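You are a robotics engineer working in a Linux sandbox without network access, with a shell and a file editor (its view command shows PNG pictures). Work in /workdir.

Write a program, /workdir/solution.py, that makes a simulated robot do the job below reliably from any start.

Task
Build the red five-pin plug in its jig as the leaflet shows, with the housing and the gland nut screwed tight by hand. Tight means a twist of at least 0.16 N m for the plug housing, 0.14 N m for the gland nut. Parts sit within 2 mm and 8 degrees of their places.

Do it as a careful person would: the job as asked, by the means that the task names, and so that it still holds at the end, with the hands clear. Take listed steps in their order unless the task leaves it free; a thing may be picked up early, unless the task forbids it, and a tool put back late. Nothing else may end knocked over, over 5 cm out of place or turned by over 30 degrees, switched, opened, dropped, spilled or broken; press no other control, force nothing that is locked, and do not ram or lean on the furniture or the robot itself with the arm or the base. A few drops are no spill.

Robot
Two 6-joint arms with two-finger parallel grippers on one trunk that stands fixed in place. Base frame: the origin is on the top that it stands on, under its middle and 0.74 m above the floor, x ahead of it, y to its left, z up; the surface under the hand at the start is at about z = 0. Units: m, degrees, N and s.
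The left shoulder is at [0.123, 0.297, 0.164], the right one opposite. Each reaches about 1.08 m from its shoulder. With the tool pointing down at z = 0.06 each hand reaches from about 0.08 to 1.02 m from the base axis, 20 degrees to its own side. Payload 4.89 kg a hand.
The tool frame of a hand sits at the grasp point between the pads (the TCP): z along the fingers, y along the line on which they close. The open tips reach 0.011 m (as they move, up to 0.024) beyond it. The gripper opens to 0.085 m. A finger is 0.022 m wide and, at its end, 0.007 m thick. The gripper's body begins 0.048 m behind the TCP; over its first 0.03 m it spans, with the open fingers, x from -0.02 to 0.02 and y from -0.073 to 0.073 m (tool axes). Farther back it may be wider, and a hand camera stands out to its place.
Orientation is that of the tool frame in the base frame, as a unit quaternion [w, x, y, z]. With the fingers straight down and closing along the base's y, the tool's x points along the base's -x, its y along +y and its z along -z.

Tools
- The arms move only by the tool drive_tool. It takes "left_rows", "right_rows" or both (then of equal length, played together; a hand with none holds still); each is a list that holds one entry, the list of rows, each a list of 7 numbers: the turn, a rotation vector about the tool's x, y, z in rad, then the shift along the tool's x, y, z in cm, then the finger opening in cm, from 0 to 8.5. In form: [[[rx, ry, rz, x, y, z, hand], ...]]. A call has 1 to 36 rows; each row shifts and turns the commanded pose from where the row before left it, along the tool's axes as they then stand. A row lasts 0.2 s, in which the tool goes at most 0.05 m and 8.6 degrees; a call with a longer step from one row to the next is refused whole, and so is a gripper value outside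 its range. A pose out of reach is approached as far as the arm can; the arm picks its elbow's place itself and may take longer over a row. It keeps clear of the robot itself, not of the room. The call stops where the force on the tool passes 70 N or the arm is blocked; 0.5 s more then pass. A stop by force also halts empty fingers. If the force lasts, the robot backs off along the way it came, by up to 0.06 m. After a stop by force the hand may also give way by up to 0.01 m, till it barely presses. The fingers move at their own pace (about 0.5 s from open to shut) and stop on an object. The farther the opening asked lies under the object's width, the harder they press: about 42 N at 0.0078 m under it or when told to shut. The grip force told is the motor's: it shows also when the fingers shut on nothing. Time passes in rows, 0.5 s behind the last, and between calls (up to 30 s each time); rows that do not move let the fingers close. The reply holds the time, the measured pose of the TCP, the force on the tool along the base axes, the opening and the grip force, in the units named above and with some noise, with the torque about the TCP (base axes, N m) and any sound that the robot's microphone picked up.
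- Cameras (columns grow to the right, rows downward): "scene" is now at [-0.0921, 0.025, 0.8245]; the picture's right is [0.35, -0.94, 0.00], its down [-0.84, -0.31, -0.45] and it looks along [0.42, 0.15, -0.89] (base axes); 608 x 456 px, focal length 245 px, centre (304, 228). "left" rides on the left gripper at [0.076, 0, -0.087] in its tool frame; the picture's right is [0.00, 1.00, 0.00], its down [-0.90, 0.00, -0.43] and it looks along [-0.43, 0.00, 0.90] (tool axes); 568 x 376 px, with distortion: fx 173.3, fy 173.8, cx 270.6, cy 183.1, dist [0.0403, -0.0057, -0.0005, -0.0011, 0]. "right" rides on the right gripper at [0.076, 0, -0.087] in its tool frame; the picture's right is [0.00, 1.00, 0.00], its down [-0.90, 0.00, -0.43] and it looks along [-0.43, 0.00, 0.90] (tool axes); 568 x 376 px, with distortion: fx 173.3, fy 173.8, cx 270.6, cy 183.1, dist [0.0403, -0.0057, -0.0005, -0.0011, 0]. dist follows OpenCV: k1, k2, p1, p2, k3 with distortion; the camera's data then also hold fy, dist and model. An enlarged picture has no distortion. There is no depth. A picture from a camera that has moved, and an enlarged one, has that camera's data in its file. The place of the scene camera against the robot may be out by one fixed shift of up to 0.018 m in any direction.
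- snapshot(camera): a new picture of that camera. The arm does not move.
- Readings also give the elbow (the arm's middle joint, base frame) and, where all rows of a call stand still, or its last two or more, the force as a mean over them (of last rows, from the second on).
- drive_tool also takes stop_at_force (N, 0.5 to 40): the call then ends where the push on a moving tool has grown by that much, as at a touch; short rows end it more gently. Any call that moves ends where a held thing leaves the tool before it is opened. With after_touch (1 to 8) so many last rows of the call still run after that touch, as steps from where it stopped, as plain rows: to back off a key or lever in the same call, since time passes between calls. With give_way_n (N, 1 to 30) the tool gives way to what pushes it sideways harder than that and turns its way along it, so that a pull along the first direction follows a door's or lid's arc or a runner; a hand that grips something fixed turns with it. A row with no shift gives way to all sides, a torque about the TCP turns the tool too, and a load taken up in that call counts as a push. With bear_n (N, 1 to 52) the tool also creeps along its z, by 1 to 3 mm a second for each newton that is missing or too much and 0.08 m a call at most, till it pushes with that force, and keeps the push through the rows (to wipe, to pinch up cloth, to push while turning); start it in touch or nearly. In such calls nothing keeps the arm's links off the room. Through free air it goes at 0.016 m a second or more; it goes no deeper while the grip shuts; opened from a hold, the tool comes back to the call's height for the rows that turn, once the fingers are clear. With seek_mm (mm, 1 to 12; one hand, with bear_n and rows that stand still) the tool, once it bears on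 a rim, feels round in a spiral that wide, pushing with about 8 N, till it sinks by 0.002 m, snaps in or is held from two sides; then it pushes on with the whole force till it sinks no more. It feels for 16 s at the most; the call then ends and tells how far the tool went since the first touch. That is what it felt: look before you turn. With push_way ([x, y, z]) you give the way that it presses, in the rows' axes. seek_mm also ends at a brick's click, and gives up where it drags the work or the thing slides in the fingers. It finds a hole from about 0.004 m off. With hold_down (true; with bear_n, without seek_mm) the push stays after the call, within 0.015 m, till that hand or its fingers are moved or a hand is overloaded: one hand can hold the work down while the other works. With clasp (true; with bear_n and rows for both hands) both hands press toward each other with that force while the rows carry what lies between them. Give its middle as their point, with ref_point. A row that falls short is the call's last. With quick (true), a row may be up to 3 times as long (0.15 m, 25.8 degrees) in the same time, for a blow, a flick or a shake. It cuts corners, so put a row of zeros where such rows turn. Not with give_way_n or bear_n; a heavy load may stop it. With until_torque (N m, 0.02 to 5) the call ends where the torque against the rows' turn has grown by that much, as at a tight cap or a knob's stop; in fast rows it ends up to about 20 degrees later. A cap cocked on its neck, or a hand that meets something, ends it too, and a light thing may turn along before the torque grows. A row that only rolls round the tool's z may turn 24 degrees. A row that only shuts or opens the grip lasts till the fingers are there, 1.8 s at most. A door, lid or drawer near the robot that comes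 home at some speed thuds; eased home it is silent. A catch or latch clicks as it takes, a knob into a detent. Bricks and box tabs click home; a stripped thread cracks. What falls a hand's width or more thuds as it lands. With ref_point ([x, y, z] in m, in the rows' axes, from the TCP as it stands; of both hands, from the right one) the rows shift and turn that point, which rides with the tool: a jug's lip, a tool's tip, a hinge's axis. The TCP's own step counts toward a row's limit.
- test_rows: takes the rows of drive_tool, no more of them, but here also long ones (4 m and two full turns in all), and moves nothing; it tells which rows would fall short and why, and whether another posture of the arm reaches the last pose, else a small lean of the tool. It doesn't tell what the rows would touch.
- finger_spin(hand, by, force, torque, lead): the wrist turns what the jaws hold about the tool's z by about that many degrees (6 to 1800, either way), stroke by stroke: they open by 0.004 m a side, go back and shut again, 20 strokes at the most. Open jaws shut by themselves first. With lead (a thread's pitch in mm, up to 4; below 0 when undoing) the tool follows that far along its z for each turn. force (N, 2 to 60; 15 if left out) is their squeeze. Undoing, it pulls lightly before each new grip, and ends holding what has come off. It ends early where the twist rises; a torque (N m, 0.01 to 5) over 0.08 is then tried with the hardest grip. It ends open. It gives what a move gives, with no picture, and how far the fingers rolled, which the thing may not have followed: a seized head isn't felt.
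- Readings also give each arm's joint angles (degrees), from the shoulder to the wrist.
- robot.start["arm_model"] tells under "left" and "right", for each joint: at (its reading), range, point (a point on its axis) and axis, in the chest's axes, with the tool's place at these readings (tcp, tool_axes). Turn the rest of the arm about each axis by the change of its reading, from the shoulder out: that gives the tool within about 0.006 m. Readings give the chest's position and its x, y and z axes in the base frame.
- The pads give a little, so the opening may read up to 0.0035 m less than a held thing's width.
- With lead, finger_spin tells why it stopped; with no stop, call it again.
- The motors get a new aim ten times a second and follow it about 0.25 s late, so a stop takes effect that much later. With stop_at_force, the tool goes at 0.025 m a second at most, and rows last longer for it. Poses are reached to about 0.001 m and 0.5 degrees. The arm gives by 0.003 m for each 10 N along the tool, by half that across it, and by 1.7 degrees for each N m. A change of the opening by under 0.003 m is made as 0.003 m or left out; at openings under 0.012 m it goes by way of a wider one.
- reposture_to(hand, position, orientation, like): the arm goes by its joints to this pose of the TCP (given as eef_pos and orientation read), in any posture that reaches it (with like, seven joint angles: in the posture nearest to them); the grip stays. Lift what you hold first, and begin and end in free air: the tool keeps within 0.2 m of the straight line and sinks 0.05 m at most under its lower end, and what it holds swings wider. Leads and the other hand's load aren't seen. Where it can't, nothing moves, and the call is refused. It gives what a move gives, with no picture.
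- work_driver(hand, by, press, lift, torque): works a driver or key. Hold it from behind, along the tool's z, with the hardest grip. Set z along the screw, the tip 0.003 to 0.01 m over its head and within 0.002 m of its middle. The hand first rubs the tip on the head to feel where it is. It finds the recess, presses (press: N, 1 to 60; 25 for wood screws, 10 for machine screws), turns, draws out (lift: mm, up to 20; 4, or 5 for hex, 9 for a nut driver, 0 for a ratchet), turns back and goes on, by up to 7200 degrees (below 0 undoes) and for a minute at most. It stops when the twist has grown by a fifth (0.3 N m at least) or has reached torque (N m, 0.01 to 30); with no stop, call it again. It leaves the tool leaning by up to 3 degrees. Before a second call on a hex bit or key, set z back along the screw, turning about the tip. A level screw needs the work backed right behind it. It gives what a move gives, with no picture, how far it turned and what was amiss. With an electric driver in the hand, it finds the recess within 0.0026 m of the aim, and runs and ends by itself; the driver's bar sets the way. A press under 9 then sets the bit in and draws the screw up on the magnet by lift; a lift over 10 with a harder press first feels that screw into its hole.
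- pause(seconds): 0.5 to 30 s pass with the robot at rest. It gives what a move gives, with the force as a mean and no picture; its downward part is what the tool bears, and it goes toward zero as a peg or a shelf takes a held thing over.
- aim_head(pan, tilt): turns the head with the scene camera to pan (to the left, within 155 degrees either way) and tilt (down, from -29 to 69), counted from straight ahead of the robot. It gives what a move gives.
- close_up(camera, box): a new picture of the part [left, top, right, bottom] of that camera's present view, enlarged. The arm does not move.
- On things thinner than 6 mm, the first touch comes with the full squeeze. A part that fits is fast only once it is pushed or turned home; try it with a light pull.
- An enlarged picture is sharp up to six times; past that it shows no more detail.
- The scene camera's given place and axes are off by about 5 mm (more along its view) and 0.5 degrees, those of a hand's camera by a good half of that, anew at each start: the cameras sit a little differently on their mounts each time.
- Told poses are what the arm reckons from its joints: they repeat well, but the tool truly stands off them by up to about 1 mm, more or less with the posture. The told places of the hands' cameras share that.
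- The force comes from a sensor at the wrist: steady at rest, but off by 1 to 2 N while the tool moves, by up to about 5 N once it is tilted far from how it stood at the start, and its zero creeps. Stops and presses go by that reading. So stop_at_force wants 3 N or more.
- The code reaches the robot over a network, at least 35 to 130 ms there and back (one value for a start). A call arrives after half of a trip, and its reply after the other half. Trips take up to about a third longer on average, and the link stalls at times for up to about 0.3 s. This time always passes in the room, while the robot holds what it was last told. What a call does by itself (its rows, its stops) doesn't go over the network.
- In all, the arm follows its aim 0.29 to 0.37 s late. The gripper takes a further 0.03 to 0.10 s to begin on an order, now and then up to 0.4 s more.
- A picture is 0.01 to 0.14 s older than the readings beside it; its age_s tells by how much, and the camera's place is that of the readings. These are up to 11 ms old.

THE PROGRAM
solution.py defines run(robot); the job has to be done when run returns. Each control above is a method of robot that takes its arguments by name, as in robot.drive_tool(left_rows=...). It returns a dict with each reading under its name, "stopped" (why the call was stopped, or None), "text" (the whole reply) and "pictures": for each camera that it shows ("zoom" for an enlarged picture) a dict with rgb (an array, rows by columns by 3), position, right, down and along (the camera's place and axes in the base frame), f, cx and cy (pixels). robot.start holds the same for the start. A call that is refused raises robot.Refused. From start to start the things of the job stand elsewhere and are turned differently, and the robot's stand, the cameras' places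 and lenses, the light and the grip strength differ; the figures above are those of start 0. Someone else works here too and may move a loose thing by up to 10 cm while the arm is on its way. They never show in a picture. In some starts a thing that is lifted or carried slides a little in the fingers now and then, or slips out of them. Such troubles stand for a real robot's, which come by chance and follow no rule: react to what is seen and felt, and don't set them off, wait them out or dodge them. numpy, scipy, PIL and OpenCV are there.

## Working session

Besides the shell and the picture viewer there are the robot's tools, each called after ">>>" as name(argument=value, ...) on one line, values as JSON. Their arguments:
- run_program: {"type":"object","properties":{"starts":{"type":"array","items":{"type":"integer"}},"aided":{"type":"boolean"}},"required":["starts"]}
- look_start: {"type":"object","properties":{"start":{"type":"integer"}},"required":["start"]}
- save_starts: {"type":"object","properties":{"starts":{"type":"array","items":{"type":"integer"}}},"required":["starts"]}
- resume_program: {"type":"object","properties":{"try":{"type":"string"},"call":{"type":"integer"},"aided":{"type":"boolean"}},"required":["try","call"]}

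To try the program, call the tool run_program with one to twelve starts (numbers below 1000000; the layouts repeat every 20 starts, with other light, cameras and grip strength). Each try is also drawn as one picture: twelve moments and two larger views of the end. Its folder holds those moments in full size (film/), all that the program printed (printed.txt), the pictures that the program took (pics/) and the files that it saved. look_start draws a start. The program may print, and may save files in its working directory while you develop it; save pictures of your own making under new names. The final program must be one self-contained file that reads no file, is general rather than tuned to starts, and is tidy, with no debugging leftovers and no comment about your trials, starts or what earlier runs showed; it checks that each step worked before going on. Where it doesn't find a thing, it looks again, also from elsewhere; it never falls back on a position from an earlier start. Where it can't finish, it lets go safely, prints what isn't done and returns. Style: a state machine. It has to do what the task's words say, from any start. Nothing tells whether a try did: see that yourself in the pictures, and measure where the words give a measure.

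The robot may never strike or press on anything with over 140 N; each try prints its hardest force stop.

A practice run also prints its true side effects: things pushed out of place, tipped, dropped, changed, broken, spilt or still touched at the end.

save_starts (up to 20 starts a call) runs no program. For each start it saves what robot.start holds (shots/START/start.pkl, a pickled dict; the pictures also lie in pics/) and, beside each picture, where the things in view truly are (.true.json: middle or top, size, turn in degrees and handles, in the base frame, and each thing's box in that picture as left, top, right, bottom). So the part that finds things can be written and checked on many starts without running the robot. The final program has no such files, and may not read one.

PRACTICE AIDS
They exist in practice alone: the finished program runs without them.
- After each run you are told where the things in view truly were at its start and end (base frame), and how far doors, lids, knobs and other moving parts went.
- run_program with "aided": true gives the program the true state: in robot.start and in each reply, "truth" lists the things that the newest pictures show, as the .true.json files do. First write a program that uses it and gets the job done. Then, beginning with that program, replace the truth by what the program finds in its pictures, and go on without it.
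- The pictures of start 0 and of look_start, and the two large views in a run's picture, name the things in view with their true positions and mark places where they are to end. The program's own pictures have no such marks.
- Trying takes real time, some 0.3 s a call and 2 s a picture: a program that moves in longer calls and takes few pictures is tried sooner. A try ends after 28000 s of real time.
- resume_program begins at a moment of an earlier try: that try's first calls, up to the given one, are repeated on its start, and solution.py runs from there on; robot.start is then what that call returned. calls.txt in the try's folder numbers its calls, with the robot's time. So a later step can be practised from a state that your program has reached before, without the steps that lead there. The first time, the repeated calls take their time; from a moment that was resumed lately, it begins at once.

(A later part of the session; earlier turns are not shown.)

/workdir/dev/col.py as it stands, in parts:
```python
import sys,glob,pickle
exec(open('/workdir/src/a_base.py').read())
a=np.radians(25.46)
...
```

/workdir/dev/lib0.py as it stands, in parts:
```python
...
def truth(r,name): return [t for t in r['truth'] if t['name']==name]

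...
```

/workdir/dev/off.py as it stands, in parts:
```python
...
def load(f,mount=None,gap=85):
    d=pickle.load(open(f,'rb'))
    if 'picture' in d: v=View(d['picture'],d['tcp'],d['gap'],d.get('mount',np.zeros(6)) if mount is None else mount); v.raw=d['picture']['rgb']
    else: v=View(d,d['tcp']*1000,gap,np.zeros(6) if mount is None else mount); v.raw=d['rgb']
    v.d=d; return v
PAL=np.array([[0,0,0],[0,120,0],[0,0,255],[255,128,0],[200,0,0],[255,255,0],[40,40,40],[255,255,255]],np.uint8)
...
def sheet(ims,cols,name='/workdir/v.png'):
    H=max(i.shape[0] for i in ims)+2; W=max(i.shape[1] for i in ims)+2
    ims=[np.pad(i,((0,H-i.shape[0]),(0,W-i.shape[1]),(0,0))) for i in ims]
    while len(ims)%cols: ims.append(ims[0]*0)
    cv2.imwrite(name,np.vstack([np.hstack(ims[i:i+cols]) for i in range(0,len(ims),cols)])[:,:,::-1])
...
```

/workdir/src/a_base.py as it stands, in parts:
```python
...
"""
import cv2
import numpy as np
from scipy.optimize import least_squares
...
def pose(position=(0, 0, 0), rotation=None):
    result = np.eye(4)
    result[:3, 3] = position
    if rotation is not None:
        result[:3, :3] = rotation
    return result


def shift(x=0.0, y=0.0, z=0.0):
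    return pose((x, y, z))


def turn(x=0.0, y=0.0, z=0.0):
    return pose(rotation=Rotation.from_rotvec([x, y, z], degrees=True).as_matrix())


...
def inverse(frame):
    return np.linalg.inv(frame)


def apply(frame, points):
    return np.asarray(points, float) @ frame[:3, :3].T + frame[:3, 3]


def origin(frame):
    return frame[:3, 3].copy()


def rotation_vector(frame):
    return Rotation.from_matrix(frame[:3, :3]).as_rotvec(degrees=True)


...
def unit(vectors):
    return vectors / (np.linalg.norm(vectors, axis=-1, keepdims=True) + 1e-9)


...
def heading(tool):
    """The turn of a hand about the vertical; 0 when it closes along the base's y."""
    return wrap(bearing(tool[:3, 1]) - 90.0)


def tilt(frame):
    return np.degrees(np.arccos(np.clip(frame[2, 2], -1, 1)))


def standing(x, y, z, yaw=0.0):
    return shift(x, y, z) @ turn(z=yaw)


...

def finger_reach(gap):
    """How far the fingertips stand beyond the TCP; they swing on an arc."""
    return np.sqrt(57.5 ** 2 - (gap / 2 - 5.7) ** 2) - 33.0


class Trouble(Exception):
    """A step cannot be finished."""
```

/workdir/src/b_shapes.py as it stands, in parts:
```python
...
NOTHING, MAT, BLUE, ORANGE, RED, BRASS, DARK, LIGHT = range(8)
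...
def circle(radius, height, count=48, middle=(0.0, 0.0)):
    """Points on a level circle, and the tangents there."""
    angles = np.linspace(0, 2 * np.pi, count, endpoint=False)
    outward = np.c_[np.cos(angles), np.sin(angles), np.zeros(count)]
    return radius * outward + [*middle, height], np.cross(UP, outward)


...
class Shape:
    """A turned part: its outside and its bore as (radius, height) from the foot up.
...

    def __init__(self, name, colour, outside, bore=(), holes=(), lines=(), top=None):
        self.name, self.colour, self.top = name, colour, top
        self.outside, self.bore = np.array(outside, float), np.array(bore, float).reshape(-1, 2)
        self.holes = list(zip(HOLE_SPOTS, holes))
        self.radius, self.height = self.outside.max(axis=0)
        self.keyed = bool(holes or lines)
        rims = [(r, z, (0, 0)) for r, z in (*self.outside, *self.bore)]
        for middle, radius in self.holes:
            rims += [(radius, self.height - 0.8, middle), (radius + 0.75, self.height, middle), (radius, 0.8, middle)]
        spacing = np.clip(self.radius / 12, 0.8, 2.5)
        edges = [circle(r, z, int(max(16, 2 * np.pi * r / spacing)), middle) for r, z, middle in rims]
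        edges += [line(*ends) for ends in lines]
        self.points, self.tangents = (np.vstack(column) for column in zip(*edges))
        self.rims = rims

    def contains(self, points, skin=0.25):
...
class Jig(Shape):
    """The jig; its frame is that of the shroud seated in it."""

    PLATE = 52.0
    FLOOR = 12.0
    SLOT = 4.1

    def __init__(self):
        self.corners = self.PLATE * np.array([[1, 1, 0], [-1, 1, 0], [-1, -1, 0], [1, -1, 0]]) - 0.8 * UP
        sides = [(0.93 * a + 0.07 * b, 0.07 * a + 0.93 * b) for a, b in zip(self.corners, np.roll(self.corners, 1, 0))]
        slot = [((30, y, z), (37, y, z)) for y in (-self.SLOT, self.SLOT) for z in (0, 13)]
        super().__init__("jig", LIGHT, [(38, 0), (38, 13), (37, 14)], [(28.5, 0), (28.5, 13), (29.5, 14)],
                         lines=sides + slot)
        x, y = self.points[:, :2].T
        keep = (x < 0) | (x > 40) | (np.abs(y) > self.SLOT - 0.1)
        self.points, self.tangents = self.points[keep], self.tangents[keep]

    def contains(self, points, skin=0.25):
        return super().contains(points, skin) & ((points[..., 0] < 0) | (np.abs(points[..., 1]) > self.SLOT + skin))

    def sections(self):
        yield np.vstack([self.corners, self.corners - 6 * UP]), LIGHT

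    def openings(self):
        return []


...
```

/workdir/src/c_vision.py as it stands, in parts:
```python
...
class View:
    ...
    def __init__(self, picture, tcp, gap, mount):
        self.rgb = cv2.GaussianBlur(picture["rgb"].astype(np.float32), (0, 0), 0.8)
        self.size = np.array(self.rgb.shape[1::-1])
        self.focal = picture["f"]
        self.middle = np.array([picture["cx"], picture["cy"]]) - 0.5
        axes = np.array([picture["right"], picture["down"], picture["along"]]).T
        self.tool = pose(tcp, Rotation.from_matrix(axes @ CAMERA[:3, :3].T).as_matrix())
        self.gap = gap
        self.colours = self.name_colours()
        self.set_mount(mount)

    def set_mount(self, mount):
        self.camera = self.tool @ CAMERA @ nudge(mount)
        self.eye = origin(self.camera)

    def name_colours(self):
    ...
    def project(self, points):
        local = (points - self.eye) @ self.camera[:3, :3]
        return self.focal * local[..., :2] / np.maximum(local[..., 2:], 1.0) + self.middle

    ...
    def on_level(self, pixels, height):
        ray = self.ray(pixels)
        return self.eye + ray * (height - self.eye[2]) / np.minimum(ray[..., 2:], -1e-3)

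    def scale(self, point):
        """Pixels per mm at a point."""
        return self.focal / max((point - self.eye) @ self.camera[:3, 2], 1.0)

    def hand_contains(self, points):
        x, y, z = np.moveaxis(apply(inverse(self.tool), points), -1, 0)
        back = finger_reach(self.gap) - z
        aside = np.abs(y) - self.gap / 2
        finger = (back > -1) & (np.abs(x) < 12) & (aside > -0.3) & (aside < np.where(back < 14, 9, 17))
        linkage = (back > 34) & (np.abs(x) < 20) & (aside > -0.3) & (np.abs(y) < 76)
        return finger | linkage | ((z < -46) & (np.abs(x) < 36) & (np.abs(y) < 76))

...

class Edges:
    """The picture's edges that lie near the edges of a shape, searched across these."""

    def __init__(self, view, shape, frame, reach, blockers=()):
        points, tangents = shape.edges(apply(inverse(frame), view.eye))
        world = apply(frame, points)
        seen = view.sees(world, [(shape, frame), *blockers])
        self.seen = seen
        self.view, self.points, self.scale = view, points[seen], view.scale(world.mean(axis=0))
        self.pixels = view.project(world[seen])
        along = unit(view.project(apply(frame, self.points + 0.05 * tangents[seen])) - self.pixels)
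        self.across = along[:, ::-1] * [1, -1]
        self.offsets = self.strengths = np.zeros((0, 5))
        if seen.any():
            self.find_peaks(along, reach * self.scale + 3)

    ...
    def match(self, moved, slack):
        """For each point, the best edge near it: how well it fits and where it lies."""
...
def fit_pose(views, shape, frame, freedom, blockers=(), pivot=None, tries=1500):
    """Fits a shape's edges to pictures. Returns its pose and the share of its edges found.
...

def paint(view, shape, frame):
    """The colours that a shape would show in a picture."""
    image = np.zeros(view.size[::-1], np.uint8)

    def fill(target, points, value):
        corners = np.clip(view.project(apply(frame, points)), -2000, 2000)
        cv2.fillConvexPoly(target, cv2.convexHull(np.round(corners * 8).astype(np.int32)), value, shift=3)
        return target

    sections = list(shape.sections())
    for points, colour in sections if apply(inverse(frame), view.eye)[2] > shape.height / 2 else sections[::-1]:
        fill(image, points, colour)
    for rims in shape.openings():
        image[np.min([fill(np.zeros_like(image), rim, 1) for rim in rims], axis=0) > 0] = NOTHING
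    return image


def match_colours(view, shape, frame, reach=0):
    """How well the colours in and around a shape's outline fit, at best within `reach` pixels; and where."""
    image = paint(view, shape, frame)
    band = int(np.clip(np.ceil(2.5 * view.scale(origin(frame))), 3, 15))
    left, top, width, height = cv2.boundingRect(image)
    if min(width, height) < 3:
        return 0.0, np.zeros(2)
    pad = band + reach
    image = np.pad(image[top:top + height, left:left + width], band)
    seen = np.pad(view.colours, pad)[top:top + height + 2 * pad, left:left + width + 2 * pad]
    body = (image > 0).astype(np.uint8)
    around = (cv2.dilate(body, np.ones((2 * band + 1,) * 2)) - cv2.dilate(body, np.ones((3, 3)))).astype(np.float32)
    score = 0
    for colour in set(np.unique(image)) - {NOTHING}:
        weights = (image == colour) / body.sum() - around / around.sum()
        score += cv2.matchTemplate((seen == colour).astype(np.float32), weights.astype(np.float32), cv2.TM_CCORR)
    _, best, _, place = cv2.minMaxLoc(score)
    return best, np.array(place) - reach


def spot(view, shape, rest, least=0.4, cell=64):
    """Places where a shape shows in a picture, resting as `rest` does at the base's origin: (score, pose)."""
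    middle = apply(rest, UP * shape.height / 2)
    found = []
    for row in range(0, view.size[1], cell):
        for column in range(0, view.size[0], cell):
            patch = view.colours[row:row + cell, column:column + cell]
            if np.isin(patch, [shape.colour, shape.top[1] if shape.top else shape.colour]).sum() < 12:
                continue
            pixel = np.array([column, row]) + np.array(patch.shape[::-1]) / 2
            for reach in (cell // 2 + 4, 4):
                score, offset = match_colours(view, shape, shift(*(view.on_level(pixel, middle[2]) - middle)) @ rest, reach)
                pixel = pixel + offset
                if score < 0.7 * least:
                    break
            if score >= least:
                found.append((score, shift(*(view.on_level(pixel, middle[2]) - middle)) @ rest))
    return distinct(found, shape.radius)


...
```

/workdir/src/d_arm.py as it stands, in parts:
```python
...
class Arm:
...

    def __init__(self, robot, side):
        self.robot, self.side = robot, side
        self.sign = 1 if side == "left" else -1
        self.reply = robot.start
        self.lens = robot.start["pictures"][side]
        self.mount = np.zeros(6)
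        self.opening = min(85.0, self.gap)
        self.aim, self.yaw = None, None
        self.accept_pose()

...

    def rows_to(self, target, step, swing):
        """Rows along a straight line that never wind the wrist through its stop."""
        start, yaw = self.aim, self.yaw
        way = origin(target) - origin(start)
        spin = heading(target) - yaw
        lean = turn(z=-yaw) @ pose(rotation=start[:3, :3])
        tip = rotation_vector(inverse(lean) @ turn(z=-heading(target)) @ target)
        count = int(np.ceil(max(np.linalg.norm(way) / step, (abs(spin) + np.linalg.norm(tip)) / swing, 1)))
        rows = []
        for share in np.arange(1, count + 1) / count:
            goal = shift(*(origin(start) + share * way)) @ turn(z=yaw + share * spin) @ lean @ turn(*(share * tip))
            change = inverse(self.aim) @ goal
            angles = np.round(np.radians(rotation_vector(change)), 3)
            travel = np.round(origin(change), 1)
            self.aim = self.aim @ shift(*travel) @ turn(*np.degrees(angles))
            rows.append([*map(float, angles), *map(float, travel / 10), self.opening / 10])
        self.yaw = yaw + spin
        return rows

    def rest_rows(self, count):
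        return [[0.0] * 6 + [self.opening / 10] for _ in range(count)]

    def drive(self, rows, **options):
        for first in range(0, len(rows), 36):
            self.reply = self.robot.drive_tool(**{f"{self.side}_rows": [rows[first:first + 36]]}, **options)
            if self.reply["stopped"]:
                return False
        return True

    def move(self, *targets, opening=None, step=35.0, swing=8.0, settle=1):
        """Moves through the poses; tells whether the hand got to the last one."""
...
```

View /workdir/start0/pics/000_scene.png

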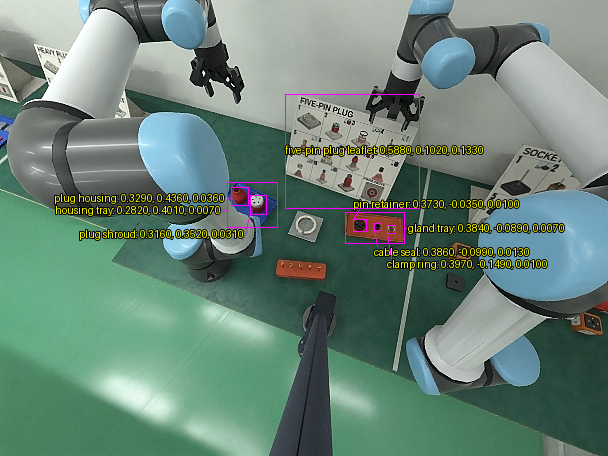

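```bash
cd /workdir; cat layouts.txt | head -70; ls runs/014_start0 runs/011_start2 runs/012_start2 runs/013_start2; cat dev/s3.py | head -60
```

```text
0 [0.4834, 0.4854, 0.331] [0.5617, -0.0121, 0.3105] [20.2, 63.4] [-0.0921  0.025   0.8245] 245.1 173.3 173.3
     plug shroud [0.316, 0.352, 0.031] -99.0 [0.056, 0.06, 0.053]
     pin retainer [0.373, -0.035, 0.01] -78.0 [0.045, 0.045, 0.012]
     gasket [0.234, 0.367, 0.007] -99.0 [0.057, 0.057, 0.006]
     cable seal [0.386, -0.099, 0.013] -78.0 [0.021, 0.021, 0.018]
     clamp ring [0.397, -0.149, 0.01] -78.0 [0.027, 0.027, 0.012]
     plug housing [0.329, 0.436, 0.036] -99.0 [0.057, 0.057, 0.063]
     gland nut [0.248, 0.453, 0.017] -99.0 [0.037, 0.037, 0.025]
     five-pin plug leaflet [0.588, 0.102, 0.133] -94.0 [0.42, 0.193, 0.265]
     gland tray [0.384, -0.089, 0.007] -78.0 [0.21, 0.1, 0.014]
     housing tray [0.282, 0.401, 0.007] -99.0 [0.2, 0.2, 0.014]
1 [0.552, 0.0994, 0.2703] [0.4782, -0.423, 0.3223] [-1.6, 63.0] [-0.0871 -0.0021  0.8249] 306.2 173.3 173.3
     plug shroud [0.397, 0.157, 0.031] -103.0 [0.056, 0.06, 0.053]
     pin retainer [0.449, -0.138, 0.01] -100.0 [0.045, 0.045, 0.012]
     gasket [0.317, 0.177, 0.007] -103.0 [0.057, 0.057, 0.006]
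     cable seal [0.438, -0.202, 0.013] -100.0 [0.021, 0.021, 0.018]
     clamp ring [0.429, -0.253, 0.01] -100.0 [0.027, 0.027, 0.012]
     thick earth pin [0.203, -0.205, 0.038] -122.0 [0.011, 0.011, 0.067]
     plug housing [0.416, 0.24, 0.036] -103.0 [0.057, 0.057, 0.063]
     gland nut [0.337, 0.261, 0.017] -103.0 [0.037, 0.037, 0.025]
     five-pin plug leaflet [0.622, -0.002, 0.133] -90.0 [0.42, 0.193, 0.265]
     scorched tier [0.38, -0.54, 0.021] -90.0 [0.054, 0.054, 0.041]
     housing tray [0.367, 0.208, 0.007] -103.0 [0.2, 0.2, 0.014]
     socket tier [0.38, -0.64, 0.021] -90.0 [0.054, 0.054, 0.041]
     tower lid [0.275, -0.54, 0.007] -90.0 [0.054, 0.054, 0.013]
     gland tray [0.44, -0.192, 0.007] -100.0 [0.21, 0.1, 0.014]
     charger tier [0.275, -0.64, 0.015] -90.0 [0.054, 0.054, 0.029]
     tower leaflet [0.614, -0.78, 0.133] -90.0 [0.42, 0.193, 0.265]
2 [0.6296, 0.0336, 0.2794] [0.6529, -0.428, 0.3047] [6.2, 63.9] [-0.0889  0.0077  0.8239] 304.1 173.3 173.3
     plug shroud [0.292, 0.161, 0.031] -63.0 [0.056, 0.06, 0.053]
     pin retainer [0.358, -0.177, 0.01] -92.0 [0.045, 0.045, 0.012]
     gasket [0.218, 0.124, 0.007] -63.0 [0.057, 0.057, 0.006]
     cable seal [0.355, -0.242, 0.013] -92.0 [0.021, 0.021, 0.018]
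     clamp ring [0.354, -0.294, 0.01] -92.0 [0.027, 0.027, 0.012]
     thick earth pin [0.202, -0.145, 0.038] -78.0 [0.011, 0.011, 0.067]
     plug housing [0.253, 0.236, 0.036] -63.0 [0.057, 0.057, 0.063]
     gland nut [0.178, 0.202, 0.017] -63.0 [0.037, 0.037, 0.025]
     five-pin plug leaflet [0.579, -0.029, 0.133] -92.0 [0.42, 0.193, 0.265]
     tower leaflet [0.614, -0.78, 0.133] -90.0 [0.42, 0.193, 0.265]
3 [0.5143, 0.2243, 0.308] [0.529, -0.1869, 0.3413] [19.9, 66.7] [-0.097   0.0228  0.8204] 266.9 173.3 173.3
     plug shroud [0.315, 0.295, 0.031] -77.0 [0.056, 0.06, 0.053]
     pin retainer [0.316, -0.045, 0.01] -88.0 [0.045, 0.045, 0.012]
     gasket [0.235, 0.276, 0.007] -77.0 [0.057, 0.057, 0.006]
     cable seal [0.319, -0.11, 0.013] -88.0 [0.021, 0.021, 0.018]
     clamp ring [0.321, -0.162, 0.01] -88.0 [0.027, 0.027, 0.012]
     plug housing [0.295, 0.377, 0.036] -77.0 [0.057, 0.057, 0.063]
     gland nut [0.214, 0.361, 0.017] -77.0 [0.037, 0.037, 0.025]
     five-pin plug leaflet [0.512, 0.086, 0.133] -91.0 [0.42, 0.193, 0.265]
     housing tray [0.266, 0.327, 0.007] -77.0 [0.2, 0.2, 0.014]
     gland tray [0.318, -0.1, 0.007] -88.0 [0.21, 0.1, 0.014]
4 [0.4968, 0.2615, 0.2798] [0.5263, -0.1948, 0.2547] [0.6, 68.5] [-9.590e-02  6.000e-04  8.184e-01] 235.3 173.3 173.3
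     plug shroud [0.286, 0.244, 0.031] -120.0 [0.056, 0.06, 0.053]
     pin retainer [0.285, -0.085, 0.01] -122.0 [0.045, 0.045, 0.012]
     gasket [0.214, 0.286, 0.007] -120.0 [0.057, 0.057, 0.006]
     clamp ring [0.223, -0.184, 0.01] -122.0 [0.027, 0.027, 0.012]
     plug housing [0.327, 0.318, 0.036] -120.0 [0.057, 0.057, 0.063]
     gland nut [0.258, 0.362, 0.017] -120.0 [0.037, 0.037, 0.025]
     five-pin plug leaflet [0.532, 0.161, 0.133] -93.0 [0.42, 0.193, 0.265]
     housing tray [0.272, 0.302, 0.007] -120.0 [0.2, 0.2, 0.014]
     gland tray [0.256, -0.132, 0.007] -122.0 [0.21, 0.1, 0.014]
     scorched tier [0.33, -0.44, 0.021] -90.0 [0.054, 0.054, 0.041]
5 [0.5746, 0.4564, 0.2757] [0.5521, -0.0992, 0.295] [26.3, 57.2] [-0.087   0.0361  0.8327] 266.8 173.3 173.3
     plug shroud [0.332, 0.246, 0.031] -113.0 [0.056, 0.06, 0.053]
     pin retainer [0.323, -0.095, 0.01] -73.0 [0.045, 0.045, 0.012]
     gasket [0.256, 0.279, 0.007] -113.0 [0.057, 0.057, 0.006]
     cable seal [0.342, -0.157, 0.013] -73.0 [0.021, 0.021, 0.018]
     clamp ring [0.358, -0.207, 0.01] -73.0 [0.027, 0.027, 0.012]
     plug housing [0.364, 0.324, 0.036] -113.0 [0.057, 0.057, 0.063]
     gland nut [0.29, 0.359, 0.017] -113.0 [0.037, 0.037, 0.025]
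     five-pin plug leaflet [0.573, 0.142, 0.133] -91.0 [0.42, 0.193, 0.265]
runs/011_start2:
calls.txt
film
film.png
h2.pkl
h2.png
pics
printed.txt
solution.py

runs/012_start2:
calls.txt
film
film.png
pics
printed.txt
solution.py

runs/013_start2:
cable0.pkl
cable0.png
cable1.pkl
cable1.png
calls.txt
clamp0.pkl
clamp0.png
clamp1.pkl
clamp1.png
film
film.png
nut0.pkl
nut0.png
nut1.pkl
nut1.png
nut2.pkl
nut2.png
pics
printed.txt
solution.py

runs/014_start0:
calls.txt
film
film.png
pics
printed.txt
solution.py
truth.pkl
v000.pkl
v001.pkl
v002.pkl
v003.pkl
import pickle,re
a=np.radians(25.46)
CAMERA=pose((76,0,-86.3),np.array([[0,1,0],[-np.cos(a),0,-np.sin(a)],[-np.sin(a),0,np.cos(a)]]).T)
N=[0]
def View(picture,tcp,gap,mount):
    pickle.dump(dict(picture=picture,tcp=tcp,gap=gap),open('v%03d.pkl'%N[0],'wb')); N[0]+=1
def run(robot):
    A=[Arm(robot,s) for s in('left','right')]
    for a in A:
        x,y,z=origin(a.aim); a.move(pointing_down(x,y,380),opening=85)
    for a in A: a.move(pointing_down(310,a.sign*330,380),opening=20)
    a=A[1]
    print(a.move(pointing_down(250,-200,280,110)@turn(y=0))); a.look([0,0,100],900)
    print(a.move(standing(200,-200,300,120)@turn(y=-40)@FINGERS_DOWN)); a.look([0,0,200],900)
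    a.move(pointing_down(310,-330,300))
    f=open('tr.txt','w')
    for a,ys,z in ((A[1],range(170,-340,-30),86),(A[1],range(170,-340,-30),180),(A[0],range(110,340,30),30),(A[0],range(110,340,30),170)):
      for yaw,pitch in ((0,0),(60,0),(-60,0),(0,30)):
        out=[]
        for y in ys:
            s=(a.aim,a.yaw); P=lambda x: standing(x,y,z,yaw)@turn(y=pitch)@FINGERS_DOWN
            rows=sum((a.rows_to(P(x),1000,400) for x in range(300,20,-10)),[]); a.aim,a.yaw=s
            t=robot.test_rows(**{a.side+'_rows':[rows]})['text']
            m=re.search(r'row (\d+)',t); out.append('%d:%s'%(y,'%d'%(310-10*int(m.group(1))) if m else '-')+('' if not m or 'body' in t else '*'))
        print(a.side,z,yaw,pitch,' '.join(out),file=f)
```

```bash
cd /workdir; df -h . | tail -1; du -sh runs; ls runs/017_start2/pics | head -8; ls runs/017_start2/pics | wc -l; cat runs/017_start2/pics/$(ls runs/017_start2/pics | grep zoom | grep json | head -1); echo; head -20 runs/017_start2/calls.txt | cut -c1-200; cat dev/t2.py; python3 - <<'E'
import pickle,glob
t=pickle.load(open('runs/015_start6/truth.pkl','rb')); print(type(t), list(t.items())[:2] if isinstance(t,dict) else t[:2])
d=pickle.load(open('runs/015_start6/v000.pkl','rb')); print(d['picture']['rgb'].shape, d['picture'].keys())
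E
```

```text
/dev/vda        252G  2.0G   80G   3% /
499M	runs
000_left.json
000_left.png
000_right.json
000_right.png
000_scene.json
000_scene.png
008_zoom.json
008_zoom.png
118
{"position": [0.2238, 0.0004, 0.1763], "right": [-0.0009, 1.0, -0.001], "down": [0.9031, 0.0013, 0.4294], "along": [0.4294, -0.0006, -0.9031], "f": 530.7, "cx": 282.2, "cy": 185.4, "age_s": 0.042}
1 1.6 s drive_tool
2 3.1 s drive_tool
3 6.2 s drive_tool
4 9.8 s drive_tool
5 13.5 s drive_tool
6 13.6 s close_up
7 16.6 s drive_tool
8 16.7 s close_up
9 18.3 s drive_tool
10 18.4 s close_up
11 23.1 s drive_tool
12 23.2 s close_up
13 24.8 s drive_tool
14 24.9 s close_up
15 28.7 s drive_tool
16 28.8 s close_up
17 34.8 s drive_tool
18 36.1 s drive_tool
19 36.2 s close_up
20 37.8 s drive_tool
exec(open('/workdir/dev/off.py').read())
R={}
for d in sorted(glob.glob('/workdir/runs/01[45]_start*')):
    T=list(pickle.load(open(d+'/truth.pkl','rb')).values())
    for f in sorted(glob.glob(d+'/v*.pkl')):
        v=load(f)
        for sh in (JIG,SHROUD,GASKET,PIN_TOP,RETAINER,HOUSING,SEAL,RING,NUT):
            z={JIG:12,PIN_TOP:70}.get(sh,4); t0=time.time()
            F=spot(v,sh,standing(0,0,z,180),.3); R.setdefault((sh.name,'t'),[]).append(time.time()-t0)
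            tr=[np.array(t['centre'][:2])*1000 for t in T if NAMES.get(t['name']) is sh or sh is PIN_TOP and t['name'].endswith('pin')]
            if sh is JIG: tr=[np.round(origin(fr)[:2]/50)*50 for s,fr in F if s>.6]
            for p in tr:
                u=v.project(np.r_[p,z]+circle(sh.radius*1.4,sh.height/2)[0])
                if (u>0).all() and (u<v.size).all():
                    m=[(s,np.linalg.norm(origin(fr)[:2]-p)) for s,fr in F if np.linalg.norm(origin(fr)[:2]-p)<12]
                    R.setdefault((sh.name,'hit'),[]).append((*(m[0] if m else (0,0)),f[14:]))
            for s,fr in F:
                if all(np.linalg.norm(origin(fr)[:2]-p)>12 for p in tr): R.setdefault((sh.name,'false'),[]).append((round(s,2),origin(fr)[:2].round().tolist(),f[14:-4]))
for (n,k),v in sorted(R.items()):
    if k=='t': print(n,'time %.2f'%np.mean(v))
    if k=='hit': a=np.array([x[:2] for x in v]); print(n,len(a),'score',np.percentile(a[:,0],[0,10,50]),'err',np.percentile(a[:,1],[50,100]),min(v)[2])
    if k=='false': print(n,'false',len(v),sorted(v)[::-1][:4])
<class 'dict'> [(('plug shroud', (0.3, 0.163, 0.031)), {'name': 'plug shroud', 'centre': [0.3, 0.163, 0.031], 'size': [0.056, 0.06, 0.053], 'yaw': -93.0, 'tilt': 0, 'foot_top_z': [0.004, 0.057]}), (('pin retainer', (0.385, -0.144, 0.01)), {'name': 'pin retainer', 'centre': [0.385, -0.144, 0.01], 'size': [0.045, 0.045, 0.012], 'yaw': -91.0, 'tilt': 0, 'foot_top_z': [0.004, 0.016]})]
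(377, 568, 3) dict_keys(['position', 'right', 'down', 'along', 'f', 'cx', 'cy', 'age_s', 'rgb'])
```

```bash
cd /workdir; cat > dev/t7.py <<'E'
exec(open('/workdir/dev/off.py').read())
ims=[]
for f in ['015_start6/v001','015_start6/v002','014_start13/v002','014_start3/v000']:
    v=load('/workdir/runs/'+f+'.pkl'); ims+=[v.raw,PAL[v.colours]]; print(f,origin(v.tool),v.focal)
sheet(ims,2)
E
python3 dev/t7.py; ls runs/015_start6 runs/014_start3
```

```text
015_start6/v001 [290.2 229.6 290.1] 404.5
015_start6/v002 [290.   -0.2 290.2] 499.5
014_start13/v002 [ 309.9 -300.2  280. ] 341.0
014_start3/v000 [310.  300.4 280.5] 342.7
runs/014_start3:
calls.txt
film
film.png
pics
printed.txt
solution.py
truth.pkl
v000.pkl
v001.pkl
v002.pkl
v003.pkl

runs/015_start6:
calls.txt
film
film.png
pics
printed.txt
solution.py
tr.txt
truth.pkl
v000.pkl
v001.pkl
v002.pkl
v003.pkl
v004.pkl
v005.pkl
v006.pkl
v007.pkl
```

View /workdir/v.png

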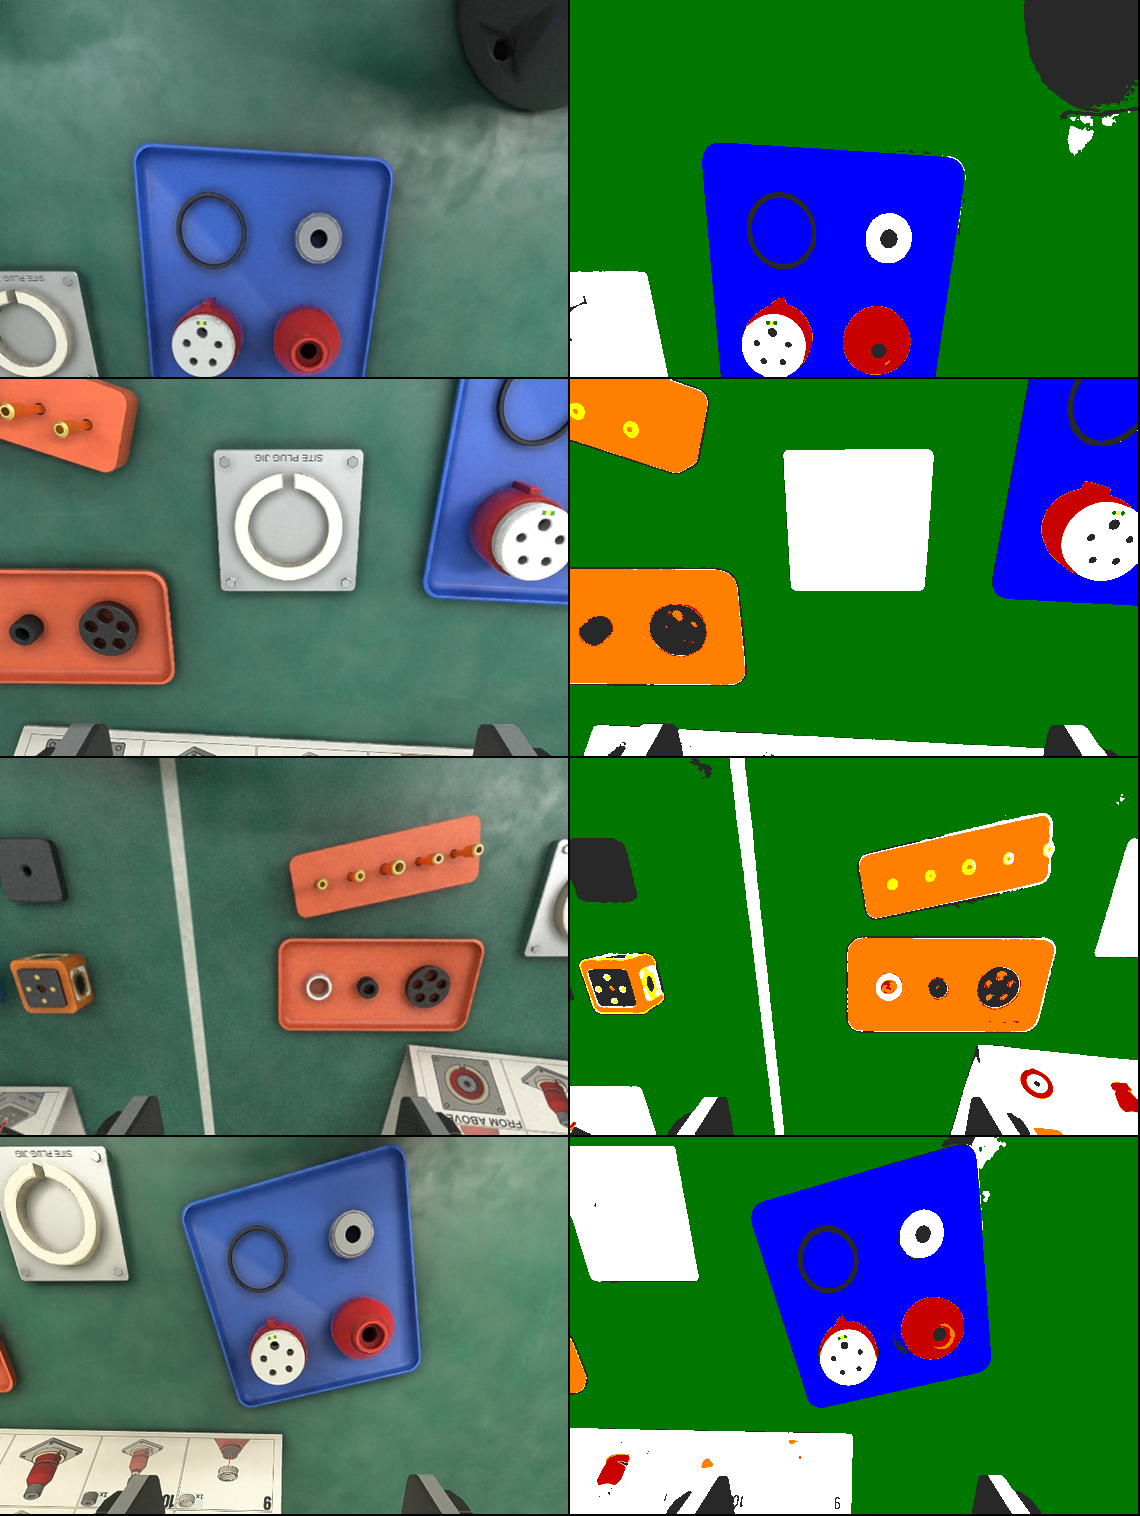

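```bash
cd /workdir; cat > dev/t8.py <<'E'
exec(open('/workdir/dev/off.py').read())
for d in sorted(glob.glob('/workdir/runs/01[45]_start*')):
    T=list(pickle.load(open(d+'/truth.pkl','rb')).values())
    for f in sorted(glob.glob(d+'/v*.pkl'))[:4]:
        v=load(f); L=np.log(v.rgb+4); wc=np.dstack([L[...,0]-L[...,1],L[...,2]-L[...,1],L.max(2)])
        out=[]
        for t in T:
            if not t['name'].endswith('pin'): continue
            p=np.r_[np.array(t['centre'][:2])*1000,71]; u=v.project(p); r=int(9*v.scale(p))
            if (u>r).all() and (u<v.size-r).all():
                P=wc[int(u[1])-r:int(u[1])+r,int(u[0])-r:int(u[0])+r].reshape(-1,3); G=L[int(u[1])-r:int(u[1])+r,int(u[0])-r:int(u[0])+r,1].ravel()
                out.append(np.median(P[np.argsort(-G)[:int(25*v.scale(p)**2)]],0))
        if out: print(f[14:-4],'mat',np.median(wc[v.colours==MAT],0),'light',np.median(wc[v.colours==LIGHT],0),'or',np.median(wc[v.colours==ORANGE],0),'pins',np.min(out,0),np.max(out,0))
E
python3 dev/t8.py
```

```text
014_start1/v002 mat [-0.45 -0.16  4.65] light [-0.02 -0.08  5.22] or [ 0.67 -0.33  5.32] pins [ 0.09 -0.49  5.36] [ 0.11 -0.3   5.4 ]
014_start1/v003 mat [-0.43 -0.16  4.65] light [-0.02 -0.04  5.23] or [ 0.73 -0.38  5.26] pins [ 0.12 -0.59  5.28] [ 0.2  -0.55  5.38]
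014_start11/v002 mat [-0.41 -0.2   4.71] light [ 0.02 -0.11  5.19] or [ 0.66 -0.35  5.44] pins [ 0.12 -0.22  5.44] [ 0.12 -0.22  5.44]
014_start11/v003 mat [-0.4  -0.2   4.69] light [ 0.02 -0.08  5.4 ] or [ 0.74 -0.41  5.38] pins [ 0.18 -0.58  5.4 ] [ 0.18 -0.58  5.4 ]
014_start13/v002 mat [-0.43 -0.16  4.66] light [ 0.01 -0.07  5.21] or [ 0.68 -0.33  5.37] pins [ 0.09 -0.55  5.32] [ 0.18 -0.22  5.39]
014_start13/v003 mat [-0.42 -0.16  4.64] light [ 0.01 -0.06  5.34] or [ 0.73 -0.38  5.31] pins [ 0.16 -0.57  5.35] [ 0.19 -0.49  5.37]
014_start16/v001 mat [-0.42 -0.15  4.73] light [ 0.01 -0.03  5.17] or [ 0.73 -0.35  5.32] pins [ 0.12 -0.51  5.38] [ 0.15 -0.35  5.43]
014_start16/v002 mat [-0.41 -0.16  4.55] light [ 0.02 -0.07  5.1 ] or [ 0.72 -0.34  5.23] pins [ 0.14 -0.27  5.27] [ 0.16 -0.23  5.29]
014_start16/v003 mat [-0.41 -0.15  4.65] light [ 0.02 -0.06  5.23] or [ 0.72 -0.34  5.33] pins [ 0.15 -0.57  5.31] [ 0.22 -0.24  5.33]
014_start18/v001 mat [-0.4  -0.2   4.84] light [-0.   -0.09  5.3 ] or [ 0.74 -0.44  5.39] pins [ 0.14 -0.57  5.49] [ 0.14 -0.57  5.49]
014_start18/v002 mat [-0.44 -0.19  4.62] light [-0.02 -0.1   5.2 ] or [ 0.68 -0.37  5.29] pins [ 0.07 -0.32  5.34] [ 0.12 -0.27  5.39]
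014_start18/v003 mat [-0.43 -0.18  4.69] light [-0.01 -0.09  5.27] or [ 0.71 -0.38  5.33] pins [ 0.14 -0.55  5.39] [ 0.16 -0.5   5.43]
014_start9/v002 mat [-0.4  -0.22  4.81] light [ 0.02 -0.12  5.35] or [ 0.66 -0.37  5.51] pins [ 0.06 -0.48  5.41] [ 0.14 -0.17  5.45]
014_start9/v003 mat [-0.37 -0.21  4.83] light [ 0.02 -0.1   5.41] or [ 0.73 -0.42  5.49] pins [ 0.1  -0.59  5.41] [ 0.17 -0.51  5.48]
015_start10/v002 mat [-0.41 -0.21  4.63] light [ 0.04 -0.09  5.18] or [ 0.78 -0.43  5.28] pins [ 0.21 -0.62  5.34] [ 0.21 -0.62  5.34]
015_start10/v003 mat [-0.35 -0.19  4.65] light [ 0.03 -0.07  5.12] or [ 0.77 -0.44  5.29] pins [ 0.18 -0.58  5.27] [ 0.22 -0.45  5.35]
015_start12/v003 mat [-0.37 -0.16  4.56] light [-0.01 -0.05  5.19] or [ 0.73 -0.38  5.18] pins [ 0.15 -0.6   5.2 ] [ 0.18 -0.59  5.23]
015_start14/v002 mat [-0.44 -0.15  4.78] light [ 0.02 -0.04  5.35] or [ 0.73 -0.35  5.35] pins [ 0.16 -0.52  5.43] [ 0.16 -0.52  5.43]
015_start14/v003 mat [-0.33 -0.12  4.91] light [ 0.01 -0.02  5.35] or [ 0.66 -0.31  5.46] pins [ 0.12 -0.51  5.44] [ 0.16 -0.26  5.47]
015_start19/v003 mat [-0.36 -0.15  5.  ] light [ 0.   -0.04  5.42] or [ 0.66 -0.39  5.55] pins [ 0.11 -0.43  5.53] [ 0.13 -0.38  5.55]
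015_start6/v002 mat [-0.46 -0.14  4.79] light [-0.01 -0.02  5.34] or [ 0.72 -0.36  5.36] pins [ 0.15 -0.58  5.43] [ 0.15 -0.58  5.43]
015_start6/v003 mat [-0.38 -0.12  4.91] light [-0.02 -0.01  5.36] or [ 0.72 -0.36  5.49] pins [ 0.15 -0.53  5.45] [ 0.17 -0.51  5.47]
015_start7/v003 mat [-0.44 -0.15  4.84] light [-0.06 -0.04  5.31] or [ 0.63 -0.37  5.37] pins [ 0.07 -0.45  5.4 ] [ 0.08 -0.32  5.42]
015_start8/v003 mat [-0.33 -0.2   4.79] light [ 0.01 -0.1   5.28] or [ 0.69 -0.39  5.43] pins [ 0.07 -0.43  5.43] [ 0.09 -0.38  5.46]
```

```bash
cd /workdir; python3 - <<'E'
import re
def sub(f,a,b):
    s=open(f).read(); assert s.count(a)==1,(f,a,s.count(a)); open(f,'w').write(s.replace(a,b))
f='src/a_base.py'
sub(f,'import cv2\n','from collections import namedtuple\nfrom dataclasses import dataclass\nfrom itertools import product\n\nimport cv2\n')
sub(f,'''class Trouble''','''def hand_boxes(gap):
    """Fingers, links, body, camera and wrist as opposite corners of boxes in the tool frame."""
    tip, half = finger_reach(gap), gap / 2
    finger = np.array([[(-11, half, tip - 14), (11, half + 8, tip)],
                       [(-12, half, tip - 34), (12, half + 17, tip - 14)],
                       [(-20, half, -48), (20, half + 32, tip - 34)]])
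    body = [[(-30, -75, -100), (30, 75, -46)], [(30, -25, -130), (102, 25, -72)], [(-48, -48, -340), (48, 48, -100)]]
    return np.sort(np.concatenate([finger, finger * [1, -1, 1], body]), axis=1)


def clearance(tool, gap, points):
    """How far a hand keeps from the nearest of the points."""
    boxes = hand_boxes(gap)
    local = apply(inverse(tool), points)[:, None]
    outside = np.maximum(np.maximum(boxes[:, 0] - local, local - boxes[:, 1]), 0)
    return np.sqrt((outside ** 2).sum(axis=2).min(initial=1e6))


class Trouble''')
sub(f,'''def finger_reach''','''def between(start, end, share, yaw=None):
    """A pose on the way from one hand pose to another; `yaw` is the first one's heading with its winding."""
    yaw = heading(start) if yaw is None else yaw
    lean = turn(z=-yaw) @ pose(rotation=start[:3, :3])
    tip = rotation_vector(inverse(lean) @ turn(z=-heading(end)) @ end)
    place = origin(start) + share * (origin(end) - origin(start))
    return standing(*place, yaw + share * (heading(end) - yaw)) @ lean @ turn(*(share * tip))


def at_height(frame, height):
    return shift(z=height - frame[2, 3]) @ frame


def finger_reach''')
f='src/b_shapes.py'
sub(f,'''        self.keyed = bool(holes or lines)
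''','''        self.keyed = bool(holes or lines)
        self.plain = Shape(name, colour, outside, bore, top=top) if self.keyed else self
''')
sub(f,'''        self.rims = rims
''','''        levels = np.linspace(0, self.height, int(self.height / 5) + 2)
        self.shell = np.vstack([circle(np.interp(z, *self.outside.T[::-1]), z, int(self.radius) + 8)[0] for z in levels]
                               + [circle(self.radius / 3, self.height, 8)[0]] * (self.height > 10))
''')
sub(f,'''    def __init__(self, name, colour, outside, bore=(), holes=(), lines=(), top=None):''','''    SECTOR = 72

    def __init__(self, name, colour, outside, bore=(), holes=(), lines=(), top=None):''')
sub(f,'''    PLATE = 52.0
''','''    SECTOR = 90
    PLATE = 52.0
''')
sub(f,'''self.points[keep], self.tangents[keep]
''','''self.points[keep], self.tangents[keep]
        self.shell = np.vstack([self.shell, self.points[::2]])
''')
f='src/c_vision.py'
s=open(f).read()
a=s.index('    def hand_contains'); b=s.index('class Edges')
s=s[:a]+'''    def in_picture(self, points):
        pixels = self.project(points)
        return ((pixels > 2) & (pixels < self.size - 3)).all(axis=-1)

    def colours_at(self, points):
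        """The colour seen toward each point; NOTHING where it is out of the picture or seen too flatly."""
        pixels = np.clip(np.round(self.project(points)), 0, self.size - 1).astype(int)
        steep = unit(self.eye - points)[..., 2] > 0.55
        return np.where(self.in_picture(points) & steep, self.colours[pixels[..., 1], pixels[..., 0]], NOTHING)

    def fill(self, image, points, value):
        corners = np.clip(self.project(points), -4000, 4000)
        cv2.fillConvexPoly(image, cv2.convexHull(np.round(corners * 8).astype(np.int32)), value, shift=3)
        return image

    def hand_hides(self, points):
        eye = apply(inverse(self.tool), self.eye)
        rays = (apply(inverse(self.tool), points) - eye)[:, None, None] + 1e-9
        crossings = (self.hand - eye) / rays
        enters, leaves = crossings.min(axis=2).max(axis=2), crossings.max(axis=2).min(axis=2)
        return ((enters < leaves) & (enters > 0) & (enters < 1)).any(axis=1)

    def sees(self, points, blockers=()):
        """Which points lie in the picture, hidden neither by the hand nor by (shape, pose) blockers."""
        seen = self.in_picture(points) & ~self.hand_hides(points)
        steps = np.r_[np.arange(0.5, 6, 0.7), np.arange(6, 90, 2.0)]
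        for shape, frame in blockers:
            local, eye = apply(inverse(frame), points[seen]), apply(inverse(frame), self.eye)
            seen[seen] = ~shape.contains(local[:, None] + steps[:, None] * unit(eye - local)[:, None]).any(axis=1)
        return seen


'''+s[b:]
open(f,'w').write(s)
sub(f,'''        self.gap = gap
        self.colours = self.name_colours()
        self.set_mount(mount)
''','''        self.hand = hand_boxes(gap)[:-2]
        self.set_mount(mount)
        self.colours = self.name_colours()
        for box in self.hand:
            self.fill(self.colours, apply(self.tool, np.maximum(list(product(*box.T)), [-99, -99, -60])), NOTHING)
''')
sub(f,'''        self.seen = seen
''','')
sub(f,'''
    def fill(target, points, value):
        corners = np.clip(view.project(apply(frame, points)), -2000, 2000)
        cv2.fillConvexPoly(target, cv2.convexHull(np.round(corners * 8).astype(np.int32)), value, shift=3)
        return target

''','')
sub(f,'fill(image, points, colour)','view.fill(image, apply(frame, points), colour)')
sub(f,'''        image[np.min([fill(np.zeros_like(image), rim, 1) for rim in rims], axis=0) > 0] = NOTHING''',
'''        image[np.all([view.fill(np.zeros_like(image), apply(frame, rim), 1) for rim in rims], axis=0)] = NOTHING''')
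sub(f,'''(seen == colour).astype(np.float32), weights''','''looks_like(seen, colour).astype(np.float32), weights''')
sub(f,'''def match_colours''','''def looks_like(colours, colour):
    """Brass gleams, and then looks light."""
    return (colours == colour) | (colours == LIGHT) & (colour == BRASS)


def match_colours''')
sub(f,'''    for colour in set(np.unique(image)) - {NOTHING}:
''','''    for colour in np.unique(image[image > 0]):
''')
sub(f,'''def spot(view, shape, rest, least=0.4, cell=64):''','''def spot(view, shape, rest, least=0.35):''')
sub(f,'''    found = []
    for row in''','''    cell = int(max(64, shape.radius * view.scale(view.on_level(view.size / 2, middle[2]))))
    found = []
    for row in''')
sub(f,'''            if np.isin(patch, [shape.colour, shape.top[1] if shape.top else shape.colour]).sum() < 12:''','''            if looks_like(patch, shape.colour).sum() < 12:''')
sub(f,'''def paint(''','''def best_turn(view, shape, frame, step):
    """Turns a keyed shape about its axis, in steps, to where its edges lie best on those of the picture."""
    def strength(turned):
        edges = Edges(view, shape, turned, 0.3)
        return edges.match(np.zeros(len(edges.points)), 0.25)[0].sum() / max(len(edges.points), 1)

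    return max((frame @ turn(z=angle) for angle in np.arange(0, 360 if step == shape.SECTOR else shape.SECTOR, step)),
               key=strength)


def measure(view, shape, frame, reach):
    """Fits a resting shape that is within `reach` of `frame`, however it is turned about its axis."""
    frame, support = fit_pose([view], shape.plain, frame, [reach, reach, 0, 0, 0, 0], tries=500)
    if shape.keyed and tilt(frame) < 10:
        for step in (4, shape.SECTOR):
            frame, support = fit_pose([view], shape, best_turn(view, shape, frame, step), [1, 1, 0, 0, 0, 4], tries=300)
    return frame, support


def paint(''')
f='src/d_arm.py'
s=open(f).read()
a=s.index('    def rows_to'); b=s.index('    def rest_rows')
s=s[:a]+'''    def rows_to(self, target, step, swing):
        """Rows along a straight line that never wind the wrist through its stop."""
        start, yaw = self.aim, self.yaw
        spin = heading(target) - yaw
        tip = np.linalg.norm(rotation_vector(inverse(turn(z=spin) @ start) @ target))
        count = int(np.ceil(max(np.linalg.norm(origin(target) - origin(start)) / step, (abs(spin) + tip) / swing, 1)))
        rows = []
        for share in np.arange(1, count + 1) / count:
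            change = inverse(self.aim) @ between(start, target, share, yaw)
            angles = np.round(np.radians(rotation_vector(change)), 3)
            travel = np.round(origin(change), 1)
            self.aim = self.aim @ shift(*travel) @ turn(*np.degrees(angles))
            rows.append([*map(float, angles), *map(float, travel / 10), self.opening / 10])
        self.yaw = yaw + spin
        return rows

    def way_round(self, start, end):
        """Poses from `start` to `end` that keep away from the arm's own foot."""
        poses = [between(start, end, share) for share in np.linspace(0, 1, 4)]
        aways = [origin(frame)[:2] - self.foot for frame in poses]
        pushes = [unit(away) * max(0.0, self.KEEP_OFF - np.linalg.norm(away)) for away in aways]
        return [start, *(shift(*push) @ frame for push, frame in zip(pushes, poses) if np.any(pushes)), end]

    def can_reach(self, targets):
        now = self.aim, self.yaw
        rows = [row for target in targets for row in self.rows_to(target, 500, 120)]
        self.aim, self.yaw = now
        return "fall short" not in self.robot.test_rows(**{f"{self.side}_rows": [rows]})["text"]

'''+s[b:]
open(f,'w').write(s)
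sub(f,'''    def __init__(self, robot, side):''','''    KEEP_OFF = 275.0

    def __init__(self, robot, side):''')
sub(f,'''        self.mount = np.zeros(6)
''','''        self.foot = 1000 * np.array(robot.start["arm_model"][side]["joints"][0]["point"][:2])
        self.mount, self.jig = np.zeros(6), None
''')
E
python3 - <<'E'
import pickle
d=pickle.load(open('/workdir/shots/0/start.pkl','rb')); print(d.keys()); print(d['arm_model'])
E
```

```text
dict_keys(['stopped', 'text', 'time_s', 'left_eef_pos', 'left_orientation', 'left_wrist_force', 'left_torque', 'left_finger_gap', 'left_gripper_force', 'left_joint angles', 'left_elbow', 'right_eef_pos', 'right_orientation', 'right_wrist_force', 'right_torque', 'right_finger_gap', 'right_gripper_force', 'right_joint angles', 'right_elbow', 'chest position', 'chest axes', 'head pan, tilt', 'pictures', 'arm_model'])
{'left': {'at': [-27.0, -11.55, 0.0, 102.64, 91.12, 89.98, -27.02], 'range': [[-170.0, 170.0], [-95.0, 112.0], [0.0, 0.0], [2.0, 164.0], [-66.0, 273.0], [-170.0, 170.0], [-175.0, 175.0]], 'point': [[0.06, 0.42, 0.0], [0.1227, 0.297, 0.0], [0.1227, 0.297, 0.0], [-0.0127, 0.3751, 0.4164], [0.3365, 0.5531, 0.409], [0.3942, 0.4399, 0.409], [0.4834, 0.4853, 0.3091]], 'axis': [[0.0, 0.0, -1.0], [-0.454, 0.891, 0.0], [0.0, 0.0, 0.0], [-0.454, 0.891, 0.0], [0.454, -0.891, 0.0], [0.891, 0.454, 0.0006], [-0.0007, 0.0001, 1.0]], 'slides': [False, False, False, False, False, False, False], 'tcp': [0.4835, 0.4853, 0.167], 'tool_axes': [[-1.0, 0.0003, -0.0007], [0.0003, 1.0, -0.0001], [0.0007, -0.0001, -1.0]]}, 'right': {'at': [27.15, 19.33, 0.0, 72.47, 91.81, 89.96, 27.2], 'range': [[-170.0, 170.0], [-95.0, 112.0], [0.0, 0.0], [2.0, 164.0], [-66.0, 273.0], [-170.0, 170.0], [-175.0, 175.0]], 'point': [[0.06, -0.42, 0.0], [-0.003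, -0.2972, 0.0], [-0.003, -0.2972, 0.0], [0.182, -0.3496, 0.4011], [0.5306, -0.1707, 0.3888], [0.4727, -0.0577, 0.3888], [0.5616, -0.012, 0.2888]], 'axis': [[0.0, 0.0, 1.0], [-0.4564, 0.8898, 0.0], [0.0, 0.0, 0.0], [-0.4564, 0.8898, 0.0], [0.4564, -0.8898, 0.0], [-0.8898, -0.4564, -0.0001], [-0.0002, 0.0006, -1.0]], 'slides': [False, False, False, False, False, False, False], 'tcp': [0.5616, -0.012, 0.1467], 'tool_axes': [[-1.0, 0.0008, 0.0002], [0.0008, 1.0, 0.0006], [-0.0002, 0.0006, -1.0]]}}
```

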